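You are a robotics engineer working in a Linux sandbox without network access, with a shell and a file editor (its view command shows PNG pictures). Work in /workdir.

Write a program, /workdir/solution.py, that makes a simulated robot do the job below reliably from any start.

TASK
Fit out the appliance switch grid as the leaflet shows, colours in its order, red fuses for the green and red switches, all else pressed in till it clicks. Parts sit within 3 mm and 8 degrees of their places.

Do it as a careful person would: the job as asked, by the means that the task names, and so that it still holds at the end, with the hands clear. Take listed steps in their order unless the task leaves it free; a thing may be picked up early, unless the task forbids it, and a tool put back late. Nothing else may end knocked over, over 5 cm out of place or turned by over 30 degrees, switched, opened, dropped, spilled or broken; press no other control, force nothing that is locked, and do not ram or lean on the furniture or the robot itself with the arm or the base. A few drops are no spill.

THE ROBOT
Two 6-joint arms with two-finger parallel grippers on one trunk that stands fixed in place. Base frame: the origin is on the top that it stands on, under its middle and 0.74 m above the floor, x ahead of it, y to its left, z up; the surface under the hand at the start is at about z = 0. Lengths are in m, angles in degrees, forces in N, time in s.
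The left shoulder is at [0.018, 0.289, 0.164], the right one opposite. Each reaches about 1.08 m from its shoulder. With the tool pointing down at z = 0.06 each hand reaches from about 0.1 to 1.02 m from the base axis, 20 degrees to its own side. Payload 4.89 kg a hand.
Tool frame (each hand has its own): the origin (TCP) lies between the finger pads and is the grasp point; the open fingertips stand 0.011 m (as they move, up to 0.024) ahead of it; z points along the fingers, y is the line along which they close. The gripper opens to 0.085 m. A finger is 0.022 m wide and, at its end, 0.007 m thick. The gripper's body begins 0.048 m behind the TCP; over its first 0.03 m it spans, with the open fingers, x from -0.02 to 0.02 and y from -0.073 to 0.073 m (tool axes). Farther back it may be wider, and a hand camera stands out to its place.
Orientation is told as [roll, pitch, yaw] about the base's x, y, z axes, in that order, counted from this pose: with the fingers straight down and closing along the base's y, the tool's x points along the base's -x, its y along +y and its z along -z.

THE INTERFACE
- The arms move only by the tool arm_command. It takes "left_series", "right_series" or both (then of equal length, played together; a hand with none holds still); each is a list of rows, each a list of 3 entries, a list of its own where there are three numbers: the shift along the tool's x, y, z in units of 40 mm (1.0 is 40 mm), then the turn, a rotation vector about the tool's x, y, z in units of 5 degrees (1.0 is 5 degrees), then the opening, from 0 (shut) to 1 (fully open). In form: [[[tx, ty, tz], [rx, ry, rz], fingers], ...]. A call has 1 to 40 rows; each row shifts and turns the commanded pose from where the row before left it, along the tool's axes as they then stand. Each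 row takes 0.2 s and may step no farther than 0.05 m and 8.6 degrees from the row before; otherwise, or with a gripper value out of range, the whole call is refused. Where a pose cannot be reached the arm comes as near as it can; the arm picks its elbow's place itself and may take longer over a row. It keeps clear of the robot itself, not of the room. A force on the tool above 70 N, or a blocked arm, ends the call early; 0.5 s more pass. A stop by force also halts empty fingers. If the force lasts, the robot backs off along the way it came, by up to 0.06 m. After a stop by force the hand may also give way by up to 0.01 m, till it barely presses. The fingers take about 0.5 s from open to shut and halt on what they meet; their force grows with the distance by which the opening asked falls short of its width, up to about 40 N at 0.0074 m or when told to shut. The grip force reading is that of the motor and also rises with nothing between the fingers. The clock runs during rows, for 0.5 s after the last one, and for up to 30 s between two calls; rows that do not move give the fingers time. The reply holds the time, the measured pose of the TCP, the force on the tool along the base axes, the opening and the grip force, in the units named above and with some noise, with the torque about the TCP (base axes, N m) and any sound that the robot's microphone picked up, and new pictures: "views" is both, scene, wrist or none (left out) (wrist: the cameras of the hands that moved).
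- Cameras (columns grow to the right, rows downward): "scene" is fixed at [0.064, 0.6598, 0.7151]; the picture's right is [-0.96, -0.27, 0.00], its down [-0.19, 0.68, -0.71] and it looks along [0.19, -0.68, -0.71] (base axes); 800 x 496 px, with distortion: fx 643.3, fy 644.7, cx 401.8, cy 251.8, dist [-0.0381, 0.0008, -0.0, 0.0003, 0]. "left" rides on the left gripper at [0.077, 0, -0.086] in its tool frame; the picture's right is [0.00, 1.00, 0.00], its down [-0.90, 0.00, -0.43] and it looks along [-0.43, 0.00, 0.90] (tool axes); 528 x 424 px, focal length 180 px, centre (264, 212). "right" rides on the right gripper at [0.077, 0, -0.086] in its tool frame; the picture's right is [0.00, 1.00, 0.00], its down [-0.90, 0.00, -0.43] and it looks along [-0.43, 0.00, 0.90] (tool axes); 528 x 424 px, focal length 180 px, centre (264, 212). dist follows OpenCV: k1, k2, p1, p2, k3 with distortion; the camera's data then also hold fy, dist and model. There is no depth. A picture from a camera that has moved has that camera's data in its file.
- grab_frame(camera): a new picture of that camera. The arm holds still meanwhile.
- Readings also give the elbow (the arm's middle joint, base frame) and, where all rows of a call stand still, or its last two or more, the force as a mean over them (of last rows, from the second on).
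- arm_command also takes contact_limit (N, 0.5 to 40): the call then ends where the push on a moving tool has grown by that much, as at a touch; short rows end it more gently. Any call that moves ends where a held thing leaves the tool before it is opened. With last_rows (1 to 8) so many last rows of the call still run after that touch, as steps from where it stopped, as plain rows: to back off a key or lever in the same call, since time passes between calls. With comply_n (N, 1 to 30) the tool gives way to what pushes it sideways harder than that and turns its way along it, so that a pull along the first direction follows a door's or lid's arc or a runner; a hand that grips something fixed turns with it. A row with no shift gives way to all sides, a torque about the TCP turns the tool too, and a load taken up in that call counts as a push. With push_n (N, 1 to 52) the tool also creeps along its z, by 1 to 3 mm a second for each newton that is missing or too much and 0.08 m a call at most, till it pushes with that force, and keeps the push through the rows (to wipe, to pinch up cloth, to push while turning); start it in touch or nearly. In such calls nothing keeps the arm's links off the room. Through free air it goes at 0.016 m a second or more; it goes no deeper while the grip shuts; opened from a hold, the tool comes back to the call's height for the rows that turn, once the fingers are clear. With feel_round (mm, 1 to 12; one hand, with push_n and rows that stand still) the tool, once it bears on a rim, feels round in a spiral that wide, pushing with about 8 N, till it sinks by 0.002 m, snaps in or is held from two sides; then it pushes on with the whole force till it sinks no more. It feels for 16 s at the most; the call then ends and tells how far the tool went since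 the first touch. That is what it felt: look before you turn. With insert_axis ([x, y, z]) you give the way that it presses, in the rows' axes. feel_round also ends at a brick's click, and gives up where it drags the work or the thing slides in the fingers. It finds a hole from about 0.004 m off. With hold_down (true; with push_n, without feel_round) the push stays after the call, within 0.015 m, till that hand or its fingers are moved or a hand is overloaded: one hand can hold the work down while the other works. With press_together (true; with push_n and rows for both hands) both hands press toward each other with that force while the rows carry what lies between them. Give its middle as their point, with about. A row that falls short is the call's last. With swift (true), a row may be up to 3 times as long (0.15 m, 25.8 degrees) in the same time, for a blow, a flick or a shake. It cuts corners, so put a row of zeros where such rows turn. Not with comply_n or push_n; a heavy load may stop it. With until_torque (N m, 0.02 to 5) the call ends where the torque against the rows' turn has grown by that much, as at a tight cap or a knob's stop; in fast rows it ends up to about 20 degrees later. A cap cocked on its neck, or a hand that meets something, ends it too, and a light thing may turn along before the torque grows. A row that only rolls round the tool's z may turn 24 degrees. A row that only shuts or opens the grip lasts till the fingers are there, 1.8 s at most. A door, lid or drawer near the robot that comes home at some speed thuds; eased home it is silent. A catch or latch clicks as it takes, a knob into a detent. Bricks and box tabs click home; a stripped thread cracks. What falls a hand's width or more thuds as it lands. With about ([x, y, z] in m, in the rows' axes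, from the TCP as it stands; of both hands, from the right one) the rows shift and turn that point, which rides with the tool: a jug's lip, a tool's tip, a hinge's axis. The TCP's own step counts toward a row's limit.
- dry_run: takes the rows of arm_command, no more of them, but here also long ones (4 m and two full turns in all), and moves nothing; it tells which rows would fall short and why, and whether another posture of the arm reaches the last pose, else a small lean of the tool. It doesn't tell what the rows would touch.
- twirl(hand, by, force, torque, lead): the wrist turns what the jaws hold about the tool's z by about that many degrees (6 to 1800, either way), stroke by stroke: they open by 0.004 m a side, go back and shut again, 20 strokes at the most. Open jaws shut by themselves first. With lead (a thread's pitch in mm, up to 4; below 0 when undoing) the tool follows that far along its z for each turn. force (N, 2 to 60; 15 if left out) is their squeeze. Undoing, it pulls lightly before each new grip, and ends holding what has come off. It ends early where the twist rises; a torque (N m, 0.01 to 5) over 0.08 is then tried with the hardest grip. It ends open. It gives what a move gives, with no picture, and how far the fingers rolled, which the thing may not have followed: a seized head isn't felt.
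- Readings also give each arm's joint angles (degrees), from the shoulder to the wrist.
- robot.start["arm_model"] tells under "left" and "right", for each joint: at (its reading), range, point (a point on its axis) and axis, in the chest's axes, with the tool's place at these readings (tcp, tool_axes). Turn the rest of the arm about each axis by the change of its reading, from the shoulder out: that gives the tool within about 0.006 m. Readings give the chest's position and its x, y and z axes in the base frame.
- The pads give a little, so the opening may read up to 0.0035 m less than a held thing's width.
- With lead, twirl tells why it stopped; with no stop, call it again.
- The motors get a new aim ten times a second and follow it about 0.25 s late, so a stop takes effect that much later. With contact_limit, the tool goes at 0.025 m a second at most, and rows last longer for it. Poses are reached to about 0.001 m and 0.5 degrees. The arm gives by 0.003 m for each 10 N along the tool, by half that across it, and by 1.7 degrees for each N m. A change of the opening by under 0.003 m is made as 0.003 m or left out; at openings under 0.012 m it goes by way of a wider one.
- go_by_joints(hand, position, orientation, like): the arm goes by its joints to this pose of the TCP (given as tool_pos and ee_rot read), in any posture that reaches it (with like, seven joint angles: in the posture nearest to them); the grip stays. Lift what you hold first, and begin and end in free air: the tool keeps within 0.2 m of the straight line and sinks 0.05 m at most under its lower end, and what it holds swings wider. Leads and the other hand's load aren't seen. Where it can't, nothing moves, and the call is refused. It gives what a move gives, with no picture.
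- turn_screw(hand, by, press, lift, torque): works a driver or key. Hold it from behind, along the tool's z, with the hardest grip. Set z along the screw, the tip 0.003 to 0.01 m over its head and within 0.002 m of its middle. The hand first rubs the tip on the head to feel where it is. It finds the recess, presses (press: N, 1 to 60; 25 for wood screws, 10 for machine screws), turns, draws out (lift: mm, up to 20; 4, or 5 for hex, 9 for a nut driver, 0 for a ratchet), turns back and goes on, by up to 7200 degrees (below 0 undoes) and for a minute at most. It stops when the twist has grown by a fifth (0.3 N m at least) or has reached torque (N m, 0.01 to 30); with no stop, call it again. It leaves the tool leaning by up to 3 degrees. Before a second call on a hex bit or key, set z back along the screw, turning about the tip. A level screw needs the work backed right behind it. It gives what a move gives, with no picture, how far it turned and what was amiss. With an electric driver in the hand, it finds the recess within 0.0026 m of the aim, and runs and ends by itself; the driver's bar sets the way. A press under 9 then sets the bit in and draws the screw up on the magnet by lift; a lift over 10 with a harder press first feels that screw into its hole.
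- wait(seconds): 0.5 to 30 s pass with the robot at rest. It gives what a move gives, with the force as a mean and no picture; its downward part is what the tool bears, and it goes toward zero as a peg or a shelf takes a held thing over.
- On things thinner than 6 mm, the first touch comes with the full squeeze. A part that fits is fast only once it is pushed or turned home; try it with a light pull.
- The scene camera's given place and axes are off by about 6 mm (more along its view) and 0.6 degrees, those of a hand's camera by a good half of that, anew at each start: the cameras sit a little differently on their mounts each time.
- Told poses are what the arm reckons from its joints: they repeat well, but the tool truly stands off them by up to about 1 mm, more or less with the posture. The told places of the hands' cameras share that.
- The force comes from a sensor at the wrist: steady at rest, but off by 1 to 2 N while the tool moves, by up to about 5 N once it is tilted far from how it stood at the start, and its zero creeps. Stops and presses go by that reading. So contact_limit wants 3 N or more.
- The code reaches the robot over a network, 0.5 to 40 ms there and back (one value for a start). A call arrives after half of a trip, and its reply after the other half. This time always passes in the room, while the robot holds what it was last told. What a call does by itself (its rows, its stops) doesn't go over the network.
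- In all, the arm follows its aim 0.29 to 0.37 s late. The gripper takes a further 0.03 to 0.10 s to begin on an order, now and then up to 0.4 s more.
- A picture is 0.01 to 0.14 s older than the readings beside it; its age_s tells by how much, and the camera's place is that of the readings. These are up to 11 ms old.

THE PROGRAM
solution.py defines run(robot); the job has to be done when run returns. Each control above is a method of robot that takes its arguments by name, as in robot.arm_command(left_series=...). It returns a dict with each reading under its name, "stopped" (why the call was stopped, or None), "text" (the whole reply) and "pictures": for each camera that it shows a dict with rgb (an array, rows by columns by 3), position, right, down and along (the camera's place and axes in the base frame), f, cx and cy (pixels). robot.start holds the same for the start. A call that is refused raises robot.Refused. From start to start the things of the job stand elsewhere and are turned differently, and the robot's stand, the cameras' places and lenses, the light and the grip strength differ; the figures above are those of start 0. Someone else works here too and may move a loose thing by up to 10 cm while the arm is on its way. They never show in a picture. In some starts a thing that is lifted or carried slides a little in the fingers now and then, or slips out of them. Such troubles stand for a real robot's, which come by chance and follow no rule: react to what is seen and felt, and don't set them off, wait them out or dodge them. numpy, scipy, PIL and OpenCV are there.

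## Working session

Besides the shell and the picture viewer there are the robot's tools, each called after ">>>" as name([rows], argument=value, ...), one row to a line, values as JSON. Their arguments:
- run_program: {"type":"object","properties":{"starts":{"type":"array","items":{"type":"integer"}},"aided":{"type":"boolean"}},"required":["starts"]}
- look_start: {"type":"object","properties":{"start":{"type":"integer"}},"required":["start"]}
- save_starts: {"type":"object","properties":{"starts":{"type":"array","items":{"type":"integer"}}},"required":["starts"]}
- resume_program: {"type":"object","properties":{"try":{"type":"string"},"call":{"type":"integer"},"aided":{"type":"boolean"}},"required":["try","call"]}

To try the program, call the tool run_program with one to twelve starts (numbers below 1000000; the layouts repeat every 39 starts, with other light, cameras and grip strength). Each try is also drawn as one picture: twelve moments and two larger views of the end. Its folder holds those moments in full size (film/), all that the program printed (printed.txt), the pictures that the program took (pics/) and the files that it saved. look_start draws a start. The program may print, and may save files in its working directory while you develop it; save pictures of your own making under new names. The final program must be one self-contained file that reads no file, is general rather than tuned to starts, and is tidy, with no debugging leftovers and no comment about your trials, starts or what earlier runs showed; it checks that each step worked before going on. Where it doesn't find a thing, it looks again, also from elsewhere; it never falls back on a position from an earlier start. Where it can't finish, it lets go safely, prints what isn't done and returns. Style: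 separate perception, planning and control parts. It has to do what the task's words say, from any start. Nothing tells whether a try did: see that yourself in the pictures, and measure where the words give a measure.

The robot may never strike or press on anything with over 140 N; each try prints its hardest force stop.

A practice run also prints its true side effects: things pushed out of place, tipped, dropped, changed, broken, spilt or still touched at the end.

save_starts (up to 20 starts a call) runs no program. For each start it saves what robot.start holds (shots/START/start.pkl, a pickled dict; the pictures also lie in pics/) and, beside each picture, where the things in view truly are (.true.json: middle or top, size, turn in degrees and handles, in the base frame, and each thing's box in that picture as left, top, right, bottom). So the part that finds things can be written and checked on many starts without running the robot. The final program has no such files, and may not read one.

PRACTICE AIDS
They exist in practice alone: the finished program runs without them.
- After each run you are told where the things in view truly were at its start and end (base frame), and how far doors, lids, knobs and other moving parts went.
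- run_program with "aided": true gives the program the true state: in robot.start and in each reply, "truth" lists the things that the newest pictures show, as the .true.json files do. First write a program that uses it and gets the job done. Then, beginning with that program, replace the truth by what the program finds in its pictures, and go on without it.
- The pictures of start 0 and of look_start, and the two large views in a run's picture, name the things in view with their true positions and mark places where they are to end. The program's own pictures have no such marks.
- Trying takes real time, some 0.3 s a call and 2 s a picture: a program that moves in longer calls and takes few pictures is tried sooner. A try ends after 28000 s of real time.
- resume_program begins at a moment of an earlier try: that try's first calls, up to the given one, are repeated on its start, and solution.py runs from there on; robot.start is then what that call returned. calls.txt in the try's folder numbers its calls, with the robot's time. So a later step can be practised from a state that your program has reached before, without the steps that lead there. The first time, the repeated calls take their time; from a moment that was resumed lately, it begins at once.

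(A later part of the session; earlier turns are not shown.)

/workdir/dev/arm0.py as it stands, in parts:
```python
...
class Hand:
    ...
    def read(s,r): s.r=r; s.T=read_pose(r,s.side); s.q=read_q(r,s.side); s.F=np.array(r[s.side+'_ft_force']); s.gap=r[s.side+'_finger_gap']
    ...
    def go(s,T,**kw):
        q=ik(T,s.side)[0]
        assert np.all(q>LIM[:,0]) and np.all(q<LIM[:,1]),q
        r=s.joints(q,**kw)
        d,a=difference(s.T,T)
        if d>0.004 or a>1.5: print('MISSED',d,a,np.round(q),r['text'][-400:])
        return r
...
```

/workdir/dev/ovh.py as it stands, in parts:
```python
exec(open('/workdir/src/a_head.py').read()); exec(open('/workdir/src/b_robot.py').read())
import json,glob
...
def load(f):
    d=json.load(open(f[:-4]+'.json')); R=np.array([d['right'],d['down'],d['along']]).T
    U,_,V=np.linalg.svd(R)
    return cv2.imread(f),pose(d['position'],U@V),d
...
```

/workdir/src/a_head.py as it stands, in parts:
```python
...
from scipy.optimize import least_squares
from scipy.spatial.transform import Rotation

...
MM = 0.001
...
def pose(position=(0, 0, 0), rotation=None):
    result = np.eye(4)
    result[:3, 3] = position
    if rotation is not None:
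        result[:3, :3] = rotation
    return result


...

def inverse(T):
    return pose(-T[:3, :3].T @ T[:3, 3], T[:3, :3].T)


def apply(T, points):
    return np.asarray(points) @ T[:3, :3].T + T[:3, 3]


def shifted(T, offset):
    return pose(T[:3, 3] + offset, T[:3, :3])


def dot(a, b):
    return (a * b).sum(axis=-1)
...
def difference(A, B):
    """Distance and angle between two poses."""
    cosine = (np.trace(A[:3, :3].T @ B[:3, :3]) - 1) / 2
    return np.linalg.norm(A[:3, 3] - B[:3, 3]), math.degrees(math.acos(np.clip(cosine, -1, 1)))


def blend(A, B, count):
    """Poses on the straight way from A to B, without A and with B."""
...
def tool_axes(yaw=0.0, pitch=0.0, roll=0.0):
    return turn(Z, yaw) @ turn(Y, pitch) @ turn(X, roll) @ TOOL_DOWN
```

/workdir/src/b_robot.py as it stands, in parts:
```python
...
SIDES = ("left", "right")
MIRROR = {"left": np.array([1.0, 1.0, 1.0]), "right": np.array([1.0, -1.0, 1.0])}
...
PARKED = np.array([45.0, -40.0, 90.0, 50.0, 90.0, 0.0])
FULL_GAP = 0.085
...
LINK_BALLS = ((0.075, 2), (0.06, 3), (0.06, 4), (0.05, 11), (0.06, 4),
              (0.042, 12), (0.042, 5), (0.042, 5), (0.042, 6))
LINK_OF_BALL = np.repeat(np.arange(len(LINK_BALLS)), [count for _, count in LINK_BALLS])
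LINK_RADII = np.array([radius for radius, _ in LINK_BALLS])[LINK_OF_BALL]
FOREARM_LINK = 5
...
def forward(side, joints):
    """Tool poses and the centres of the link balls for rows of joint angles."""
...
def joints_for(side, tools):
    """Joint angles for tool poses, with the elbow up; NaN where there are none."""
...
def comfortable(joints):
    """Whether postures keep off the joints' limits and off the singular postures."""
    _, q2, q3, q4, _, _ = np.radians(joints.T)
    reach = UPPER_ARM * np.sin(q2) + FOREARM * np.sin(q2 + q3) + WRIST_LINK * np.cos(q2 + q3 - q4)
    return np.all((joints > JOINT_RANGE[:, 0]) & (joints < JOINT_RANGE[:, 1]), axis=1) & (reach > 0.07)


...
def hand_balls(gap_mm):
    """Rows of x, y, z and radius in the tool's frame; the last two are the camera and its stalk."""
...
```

```bash
cd /workdir; python3 - <<'EOF'
s=open('src/a_head.py').read()
s=s.replace("from scipy.spatial.transform import Rotation","from scipy.sparse.csgraph import dijkstra\nfrom scipy.spatial.distance import cdist\nfrom scipy.spatial.transform import Rotation")
s=s.replace('''def apply(T, points):
    return np.asarray(points) @ T[:3, :3].T + T[:3, 3]
''','''def apply(T, points):
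    """Points moved by one pose, or by each of a stack of poses."""
    place = T[..., None, :3, 3] if T.ndim > 2 else T[:3, 3]
    return np.asarray(points) @ np.swapaxes(T[..., :3, :3], -1, -2) + place
''')
s=s.replace('''def inverse(T):
    return pose(-T[:3, :3].T @ T[:3, 3], T[:3, :3].T)
''','''def inverse(T):
    return np.linalg.inv(T)
''')
s=s.replace('''def shifted(T, offset):
    return pose(T[:3, 3] + offset, T[:3, :3])
''','''def shifted(T, offset):
    result = T.copy()
    result[..., :3, 3] += offset
    return result
''')
open('src/a_head.py','w').write(s)
EOF
cat > src/f_space.py <<'EOF'
# ----------------------------------------------------------------------------
# Planning: free space and routes through it
# ----------------------------------------------------------------------------

FAR = 0.04
LINK_SLACK = 0.012
BODY_SLACK = 0.026
TRAVEL_ROOM = 0.014
JOINT_WEIGHTS = np.array([1.0, 1.0, 1.0, 0.6, 0.6, 0.3])
MAST = np.array([(x, y, 0.03, 0.04) for x in (-0.02, 0.015) for y in (-0.02, 0.02)]
                + [(-0.045 - 0.25 * rise, 0, 0.05 + rise, 0.025) for rise in np.linspace(0, 0.8, 25)])


class Obstacles:
    """The table and a set of blocks, each given by its pose and its half sizes."""

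    def __init__(self, blocks):
        self.poses = np.array([block[0] for block in blocks]).reshape(-1, 4, 4)
        self.halves = np.array([block[1] for block in blocks]).reshape(-1, 3)
        self.spans = np.einsum("nij,nj->ni", np.abs(self.poses[:, :3, :3]), self.halves)

    def distance(self, centres, radii):
        """For each set of balls in centres, its least distance to anything, up to FAR."""
        points = centres.reshape(-1, 3)
        reach = np.broadcast_to(radii, centres.shape[:-1]).ravel()
        least = np.minimum(points[:, 2] - reach, FAR)
        order = np.argsort(least_height := points[:, 2] - reach)
        ordered, ordered_reach, heights = points[order], reach[order], least_height[order]
        for T, half, span in zip(self.poses, self.halves, self.spans):
            count = np.searchsorted(heights, T[2, 3] + span[2] + FAR)
            slack = ordered_reach[:count] + FAR
            near = np.flatnonzero((np.abs(ordered[:count, 1] - T[1, 3]) < span[1] + slack)
                                  & (np.abs(ordered[:count, 0] - T[0, 3]) < span[0] + slack))
            if len(near):
                out = np.abs((ordered[near] - T[:3, 3]) @ T[:3, :3]) - half
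                gap = np.linalg.norm(np.maximum(out, 0), axis=1) + np.minimum(out.max(axis=1), 0)
                least[order[near]] = np.minimum(least[order[near]], gap - ordered_reach[near])
        return least.reshape(centres.shape[:-1]).min(axis=-1)


def ball_distance(centres, radii, others):
    gaps = cdist(centres.reshape(-1, 3), others[:, :3]) - others[:, 3]
    return (gaps.min(axis=1).reshape(centres.shape[:-1]) - radii).min(axis=-1)


def placed(T, balls):
    return np.column_stack([apply(T, balls[:, :3]), balls[:, 3]])


class Space:
    """The room that one arm has among the obstacles, the robot's body and the other arm."""

    def __init__(self, side, hand, obstacles, other_joints, other_hand):
        self.side, self.hand, self.obstacles = side, hand, obstacles
        other_tool, other_links = forward(other_side(side), other_joints)
        self.body = np.vstack([MAST, np.column_stack([other_links[0], LINK_RADII])])
        self.other_hand = placed(other_tool[0], other_hand)

    def hand_room(self, tools):
        return self.obstacles.distance(apply(tools, self.hand[:, :3]), self.hand[:, 3])

    def room(self, joints):
        """The least clearance of the arm in each posture; negative where it may not go."""
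        joints = np.atleast_2d(joints)
        rooms = np.full(len(joints), -1.0)
        usable = comfortable(joints)
        if not usable.any():
            return rooms
        tools, links = forward(self.side, joints[usable])
        hand, radii = apply(tools, self.hand[:, :3]), self.hand[:, 3]
        moving, wrist = LINK_OF_BALL > 2, LINK_OF_BALL > FOREARM_LINK
        bulky = radii != 0.0075
        end = np.concatenate([links[:, wrist], hand[:, bulky]], axis=1)
        end_radii = np.concatenate([LINK_RADII[wrist], radii[bulky]])
        own = (np.linalg.norm(end[:, :, None] - links[:, None, LINK_OF_BALL < FOREARM_LINK - 1], axis=-1)
               - end_radii[:, None] - LINK_RADII[LINK_OF_BALL < FOREARM_LINK - 1]).min(axis=(1, 2))
        forearm = (np.linalg.norm(hand[:, bulky, None] - links[:, None, LINK_OF_BALL == FOREARM_LINK], axis=-1)
                   - radii[bulky, None] - LINK_BALLS[FOREARM_LINK][0]).min(axis=(1, 2))
        robot = np.min([own, forearm, ball_distance(hand, radii, self.body),
                        ball_distance(links[:, 5:], LINK_RADII[5:], np.vstack([self.body, self.other_hand]))], axis=0)
        rooms[usable] = np.min([self.obstacles.distance(hand, radii), ball_distance(hand, radii, self.other_hand),
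                                self.obstacles.distance(links[:, moving], LINK_RADII[moving]) - LINK_SLACK,
                                np.where(robot < BODY_SLACK + TRAVEL_ROOM, robot - BODY_SLACK, FAR)], axis=0)
        return rooms

    def line_room(self, start, end):
        """The least clearance on the straight way between two tool poses."""
        length, angle = difference(start, end)
        joints = joints_for(self.side, blend(start, end, max(1, math.ceil(length / 0.006), math.ceil(angle / 4))))
        return self.room(joints).min() if np.all(np.abs(np.diff(joints, axis=0)) < 20) else -1.0

    def route(self, start, goal, random):
        """Postures that lead from start to goal by straight moves of the joints, or None."""
        end_rooms = self.room([start, goal])
        nodes = [start, goal]
        for tries in (0, 25, 70, 150):
            nodes += self._waypoints(start, goal, tries, random)
            postures = np.array(nodes)
            costs = cdist(postures * JOINT_WEIGHTS, postures * JOINT_WEIGHTS) + 12
            for _ in range(1 + tries // 2):
                previous = dijkstra(costs, indices=1, return_predecessors=True)[1]
                path = [0]
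                while path[-1] > 1 or len(path) == 1:
                    path.append(previous[path[-1]])
                if path[-1] < 0:
                    break
                blocked = [(a, b) for a, b in zip(path, path[1:]) if not self._passable(postures, a, b, end_rooms)]
                if not blocked:
                    return postures[path[1:]]
                for a, b in blocked:
                    costs[a, b] = costs[b, a] = 0
        return None

    def _passable(self, postures, a, b, end_rooms):
        change = np.abs((postures[b] - postures[a]) * JOINT_WEIGHTS).max()
        share = np.linspace(0, 1, math.ceil(change / 1.2) + 2)
        needed = np.full(len(share), TRAVEL_ROOM)
        for node, away in ((a, share), (b, 1 - share)):
            if node < 2:
                needed = np.minimum(needed, end_rooms[node] - MM + away * change * MM)
        joints = postures[a] + share[:, None] * (postures[b] - postures[a])
        return all(np.all(self.room(joints[first::4]) >= needed[first::4]) for first in (2, 0, 1, 3)[:len(share)]
                   if first < len(share))

    def _waypoints(self, start, goal, count, random):
        if count == 0:
            return []
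        ends = forward(self.side, [start, goal])[0]
        raised = np.concatenate([shifted(ends, Z * rise) for rise in (0.04, 0.09, 0.2)])
        spread = random.normal(size=(count, 6)) * random.uniform(3, 10 + count / 3, (count, 1))
        joints = np.vstack([joints_for(self.side, raised), PARKED,
                            start + random.random((count, 1)) * (goal - start) + spread])
        return list(joints[self.room(joints) > TRAVEL_ROOM])


EOF
cat >> src/b_robot.py <<'EOF'
def other_side(side):
    return SIDES[side == "left"]


EOF
cat > dev/fitcol2.py <<'EOF'
for f in ('a_head','b_robot','f_space'): exec(open(f'/workdir/src/{f}.py').read())
import pickle,re,glob
d=pickle.load(open(glob.glob('runs/007*/dry.pkl')[0],'rb'))
hb=hand_balls(85); sp=Space('left',hb,Obstacles([]),np.array([-60,0,80,80,90,0.]),hb)
def parts(q):
    T,l=forward('left',q); l=np.c_[l[0],LINK_RADII]; h=placed(T[0],hb)
    D=lambda a,b:(cdist(a[:,:3],b[:,:3])-a[:,3,None]-b[:,3]).min()
    o={}
    for n,a in (('wrist',l[LINK_OF_BALL>5]),('hand',h)):
        for k in range(4): o[n+str(k)]=D(a,l[LINK_OF_BALL==k])
    o['hand5']=D(h,l[LINK_OF_BALL==5])
    for n,a in (('fore',l[LINK_OF_BALL==5]),('ua',l[LINK_OF_BALL==3]),('wrist',l[LINK_OF_BALL>5]),('hand',h)):
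        o[n+'mast']=D(a,MAST); o[n+'other']=D(a,sp.body[len(MAST):])
    k=min(o,key=o.get); return k,round(o[k]*1000)
bad={};good={}
for Q,t in d:
    m=re.search(r'row (\d+): ([^;]*);',t)
    if m: q=Q[int(m[1])-1]; k,v=parts(q); bad.setdefault(k,[]).append(v if v<36 else (v,q.round(),m[2][-20:]))
    else: k,v=min((parts(q) for q in Q[-3:]),key=lambda a:a[1]); good.setdefault(k,[]).append(v)
for k in sorted(set(bad)|set(good)): print(k,'bad',sorted([b for b in bad.get(k,[]) if np.isscalar(b)])[-5:],[b for b in bad.get(k,[]) if not np.isscalar(b)][:4],'good',sorted(good.get(k,[]))[:6])
EOF
python3 dev/fitcol2.py
```

```text
hand0 bad [11] [] good [63, 84, 113]
hand1 bad [11, 19, 21] [] good [17, 47]
hand2 bad [23, 24, 25, 28, 29] [] good [24, 29, 32, 33, 34, 36]
hand3 bad [] [] good [47, 112, 140]
hand5 bad [21, 25] [(36, array([  78.,   -3.,  129.,  126.,  141., -119.]), "eet the robot's body")] good [6, 11, 13, 20, 23, 23]
handmast bad [-2, -1, 7, 10, 24] [] good [4, 5, 5, 17, 21, 28]
handother bad [] [] good [62, 71, 73, 88, 88, 89]
uamast bad [] [] good [37]
wrist0 bad [33, 35] [] good []
wrist2 bad [] [] good [24, 26, 31, 85]
wrist3 bad [16, 20, 21, 23, 33] [] good [21, 24, 24, 25, 29, 33]
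wristmast bad [14, 31, 31, 34, 35] [(39, array([ 80.,  21., 110., 134., 108.,  17.]), "eet the robot's body"), (41, array([  78.,   -8.,  130.,   82.,  123., -108.]), "eet the robot's body"), (39, array([ 78.,  18., 125., 150., 140.,  77.]), "eet the robot's body"), (39, array([  75.,   10.,  131.,   92.,  121., -122.]), "eet the robot's body")] good [13, 42, 53, 54, 62, 71]
wristother bad [-13, -9, -5, 28, 30] [] good [3, 20, 21, 24, 29, 30]
```

```bash
cd /workdir; python3 - <<'EOF'
s=open('src/f_space.py').read()
s=s.replace("BODY_SLACK = 0.026","BODY_SLACK = 0.035")
s=s.replace("np.where(robot < BODY_SLACK + TRAVEL_ROOM, robot - BODY_SLACK, FAR)], axis=0)","4 * (robot - BODY_SLACK)], axis=0)")
s=s.replace("""        order = np.argsort(least_height := points[:, 2] - reach)
        ordered, ordered_reach, heights = points[order], reach[order], least_height[order]
""","""        order = np.argsort(points[:, 2] - reach)
        ordered, ordered_reach = points[order], reach[order]
        heights = ordered[:, 2] - ordered_reach
""")
s=s.replace("""                needed = np.minimum(needed, end_rooms[node] - MM + away * change * MM)
""","""                needed = np.minimum(needed, max(end_rooms[node], -0.02) + (away * change - 1) * MM)
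                needed[away * change < 3 * (end_rooms[node] < 0)] = -np.inf
""")
s=s.replace("""        return all(np.all(self.room(joints[first::4]) >= needed[first::4]) for first in (2, 0, 1, 3)[:len(share)]
                   if first < len(share))
""","""        return all(np.all(self.room(joints[first::4]) >= needed[first::4]) for first in (2, 0, 1, 3))
""")
open('src/f_space.py','w').write(s)
EOF
cat > src/h_control.py <<'EOF'
# ----------------------------------------------------------------------------
# Control: turning poses into rows, and keeping track of what the arms tell
# ----------------------------------------------------------------------------

ROWS_PER_CALL = 40
ROW_SHIFT, ROW_TURN = 0.04, 5.0


class Trouble(Exception):
    """A step did not come out as planned."""


class Arm:
    def __init__(self, rig, side):
        self.rig, self.side = rig, side
        self.opening = FULL_GAP
        self.aim = None
        self.load = None
        self.grasp = None

    def read(self, reply):
        roll, pitch, yaw = reply[self.side + "_ee_rot"]
        self.tool = pose(reply[self.side + "_tool_pos"], tool_axes(yaw, pitch, roll))
        self.joints = np.delete(reply[self.side + "_joint angles"], 2)
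        self.gap = reply[self.side + "_finger_gap"]
        self.force = np.array(reply[self.side + "_ft_force"])

    def rows(self, poses):
        """Rows that lead the commanded pose through these poses."""
        steps = inverse(np.array([self.aim, *poses[:-1]])) @ np.array(poses)
        turns = Rotation.from_matrix(steps[:, :3, :3]).as_rotvec(degrees=True)
        return [[list(step[:3, 3] / ROW_SHIFT), list(spin / ROW_TURN), min(self.opening / FULL_GAP, 1.0)]
                for step, spin in zip(steps, turns)]

    def play(self, poses, picture=False, rehearse=False, **options):
        """Runs through the poses, one a row. Returns the last reply; a stop ends the run."""
        for first in range(0, len(poses), ROWS_PER_CALL):
            part = poses[first:first + ROWS_PER_CALL]
            series = {self.side + "_series": self.rows(part)}
            if rehearse and "fall short" in self.rig.robot.dry_run(**series)["text"]:
                raise Trouble("the arm cannot follow the way")
            if picture and first + ROWS_PER_CALL >= len(poses):
                options["views"] = "wrist"
            reply = self.rig.robot.arm_command(**series, **options)
            self.rig.read(reply)
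            distance, angle = difference(part[-1], self.tool)
            on_aim = distance < 1.2 * MM and angle < 0.7 and not reply["stopped"] and "push_n" not in options
            self.aim = blend(part[-1], self.tool, 3)[0] if on_aim else self.tool
            if reply["stopped"]:
                break
        return reply

    def follow(self, postures, picture=False):
        """Moves the joints straight from one posture to the next."""
        poses, start = [], self.joints
        for goal in postures:
            share = np.linspace(0, 1, 60)
            tools = forward(self.side, start + share[:, None] * (goal - start))[0]
            effort = np.cumsum([0] + [max(d / 0.04, a / 7.5) + 1e-6 for d, a in map(difference, tools, tools[1:])])
            eased = np.linspace(-0.5, effort[-1] + 0.5, math.ceil(effort[-1]) + 2)[1:]
            poses += list(forward(self.side, start + np.interp(eased, effort, share)[:, None] * (goal - start))[0])
            poses.append(poses[-1])
            start = goal
        self._expect(self.play(poses + poses[-1:], picture, rehearse=True), poses[-1])

    def line(self, goal, step=0.02, picture=False, **options):
        """Moves the tool straight to a pose and lets it settle there."""
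        distance, angle = difference(self.aim, goal)
        poses = list(blend(self.aim, goal, max(1, math.ceil(distance / step), math.ceil(angle / 6))))
        return self.play(poses + [goal] * (1 + picture), picture, **options)

    def move(self, goal, step=0.02, picture=False, **options):
        self._expect(self.line(goal, step, picture, **options), goal)

    def hold_still(self, count=3, **options):
        return self.play([self.aim] * count, **options)

    def set_gap(self, gap):
        self.opening = gap
        return self.hold_still(1)

    def _expect(self, reply, goal):
        distance, angle = difference(self.tool, goal)
        if reply["stopped"] or distance > 4 * MM or angle > 2.5:
            raise Trouble(reply["stopped"] or "the arm fell short")


class Rig:
    """Both arms and their cameras."""

    def __init__(self, robot):
        self.robot = robot
        self.arms = {side: Arm(self, side) for side in SIDES}
        self.mounts = {side: np.eye(4) for side in SIDES}
        self.view = None
        self.read(robot.start)
        for arm in self.arms.values():
            arm.aim = arm.tool

    def read(self, reply):
        for arm in self.arms.values():
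            arm.read(reply)
        for side, picture in reply["pictures"].items():
            if side in SIDES:
                self.view = View(picture, side, self)

    def snapshot(self, side):
        self.read(self.robot.grab_frame(camera=side))
        return self.view


EOF
cat > dev/e14.py <<'EOF'
import pickle
LOG=[]
class View:
    def __init__(s,p,side,rig):
        LOG.append(dict(picture=p,side=side,joints={k:a.joints for k,a in rig.arms.items()},gaps={k:a.gap for k,a in rig.arms.items()}))
def run(robot):
    rig=Rig(robot); rnd=np.random.default_rng(0)
    obst=Obstacles([(pose((0.6,0,0.135)),(0.33,0.9,0.135))])
    def go(side,q,picture=False):
        a=rig.arms[side]; o=rig.arms[other_side(side)]
        sp=Space(side,hand_balls(85),obst,o.joints,hand_balls(85))
        r=sp.route(a.joints,q,rnd); print(side,np.round(q),len(r)); a.follow(r,picture)
    try:
        for a in rig.arms.values(): a.move(shifted(a.aim,Z*(0.38-a.aim[2,3])))
        go('right',PARKED)
        for side in SIDES:
            m=MIRROR[side]
            for p,yaw,pitch in (((0.45,0.52,0.32),0,0),((0.33,0.32,0.32),0,0),((0.5,0.22,0.32),0,0),((0.33,0.08,0.32),0,0),((0.36,0.0,0.32),0,-22)):
                go(side,joints_for(side,pose(p*m,tool_axes(yaw*m[1],pitch)))[0],True)
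            go(side,PARKED)
    finally:
        pickle.dump(LOG,open('views.pkl','wb'))
EOF
cat src/a_head.py src/b_robot.py src/f_space.py src/h_control.py dev/e14.py > solution.py; python3 -c "
exec(open('solution.py').read())
import time
sp=Space('left',hand_balls(85),Obstacles([(pose((0.6,0,0.135)),(0.33,0.9,0.135))]),PARKED,hand_balls(85))
print(sp.room(PARKED))
for p,yaw,pitch in (((0.45,0.52,0.32),0,0),((0.33,0.32,0.32),0,0),((0.5,0.22,0.32),0,0),((0.33,0.08,0.32),0,0),((0.36,0.0,0.32),0,-22)):
    q=joints_for('left',pose(p,tool_axes(yaw,pitch)))[0]; t=time.time(); print(q.round(),sp.room(q),len(sp.route(PARKED,q,np.random.default_rng(0))),time.time()-t)
"
```

```text
[0.028]
[-34. -15. 107.  92.  90. -34.] [0.028] 1 0.0306241512298584
[ -7. -34. 117.  84.  90.  -7.] [0.028] 1 0.017781496047973633
[ 8. -4. 97. 94. 90.  8.] [0.028] 1 0.013009309768676758
[ 34. -11. 104.  93.  90.  34.] [0.028] 1 0.011466264724731445
[ 47.  -4. 105. 116. 106.  45.] [0.028] 1 0.012851238250732422
```

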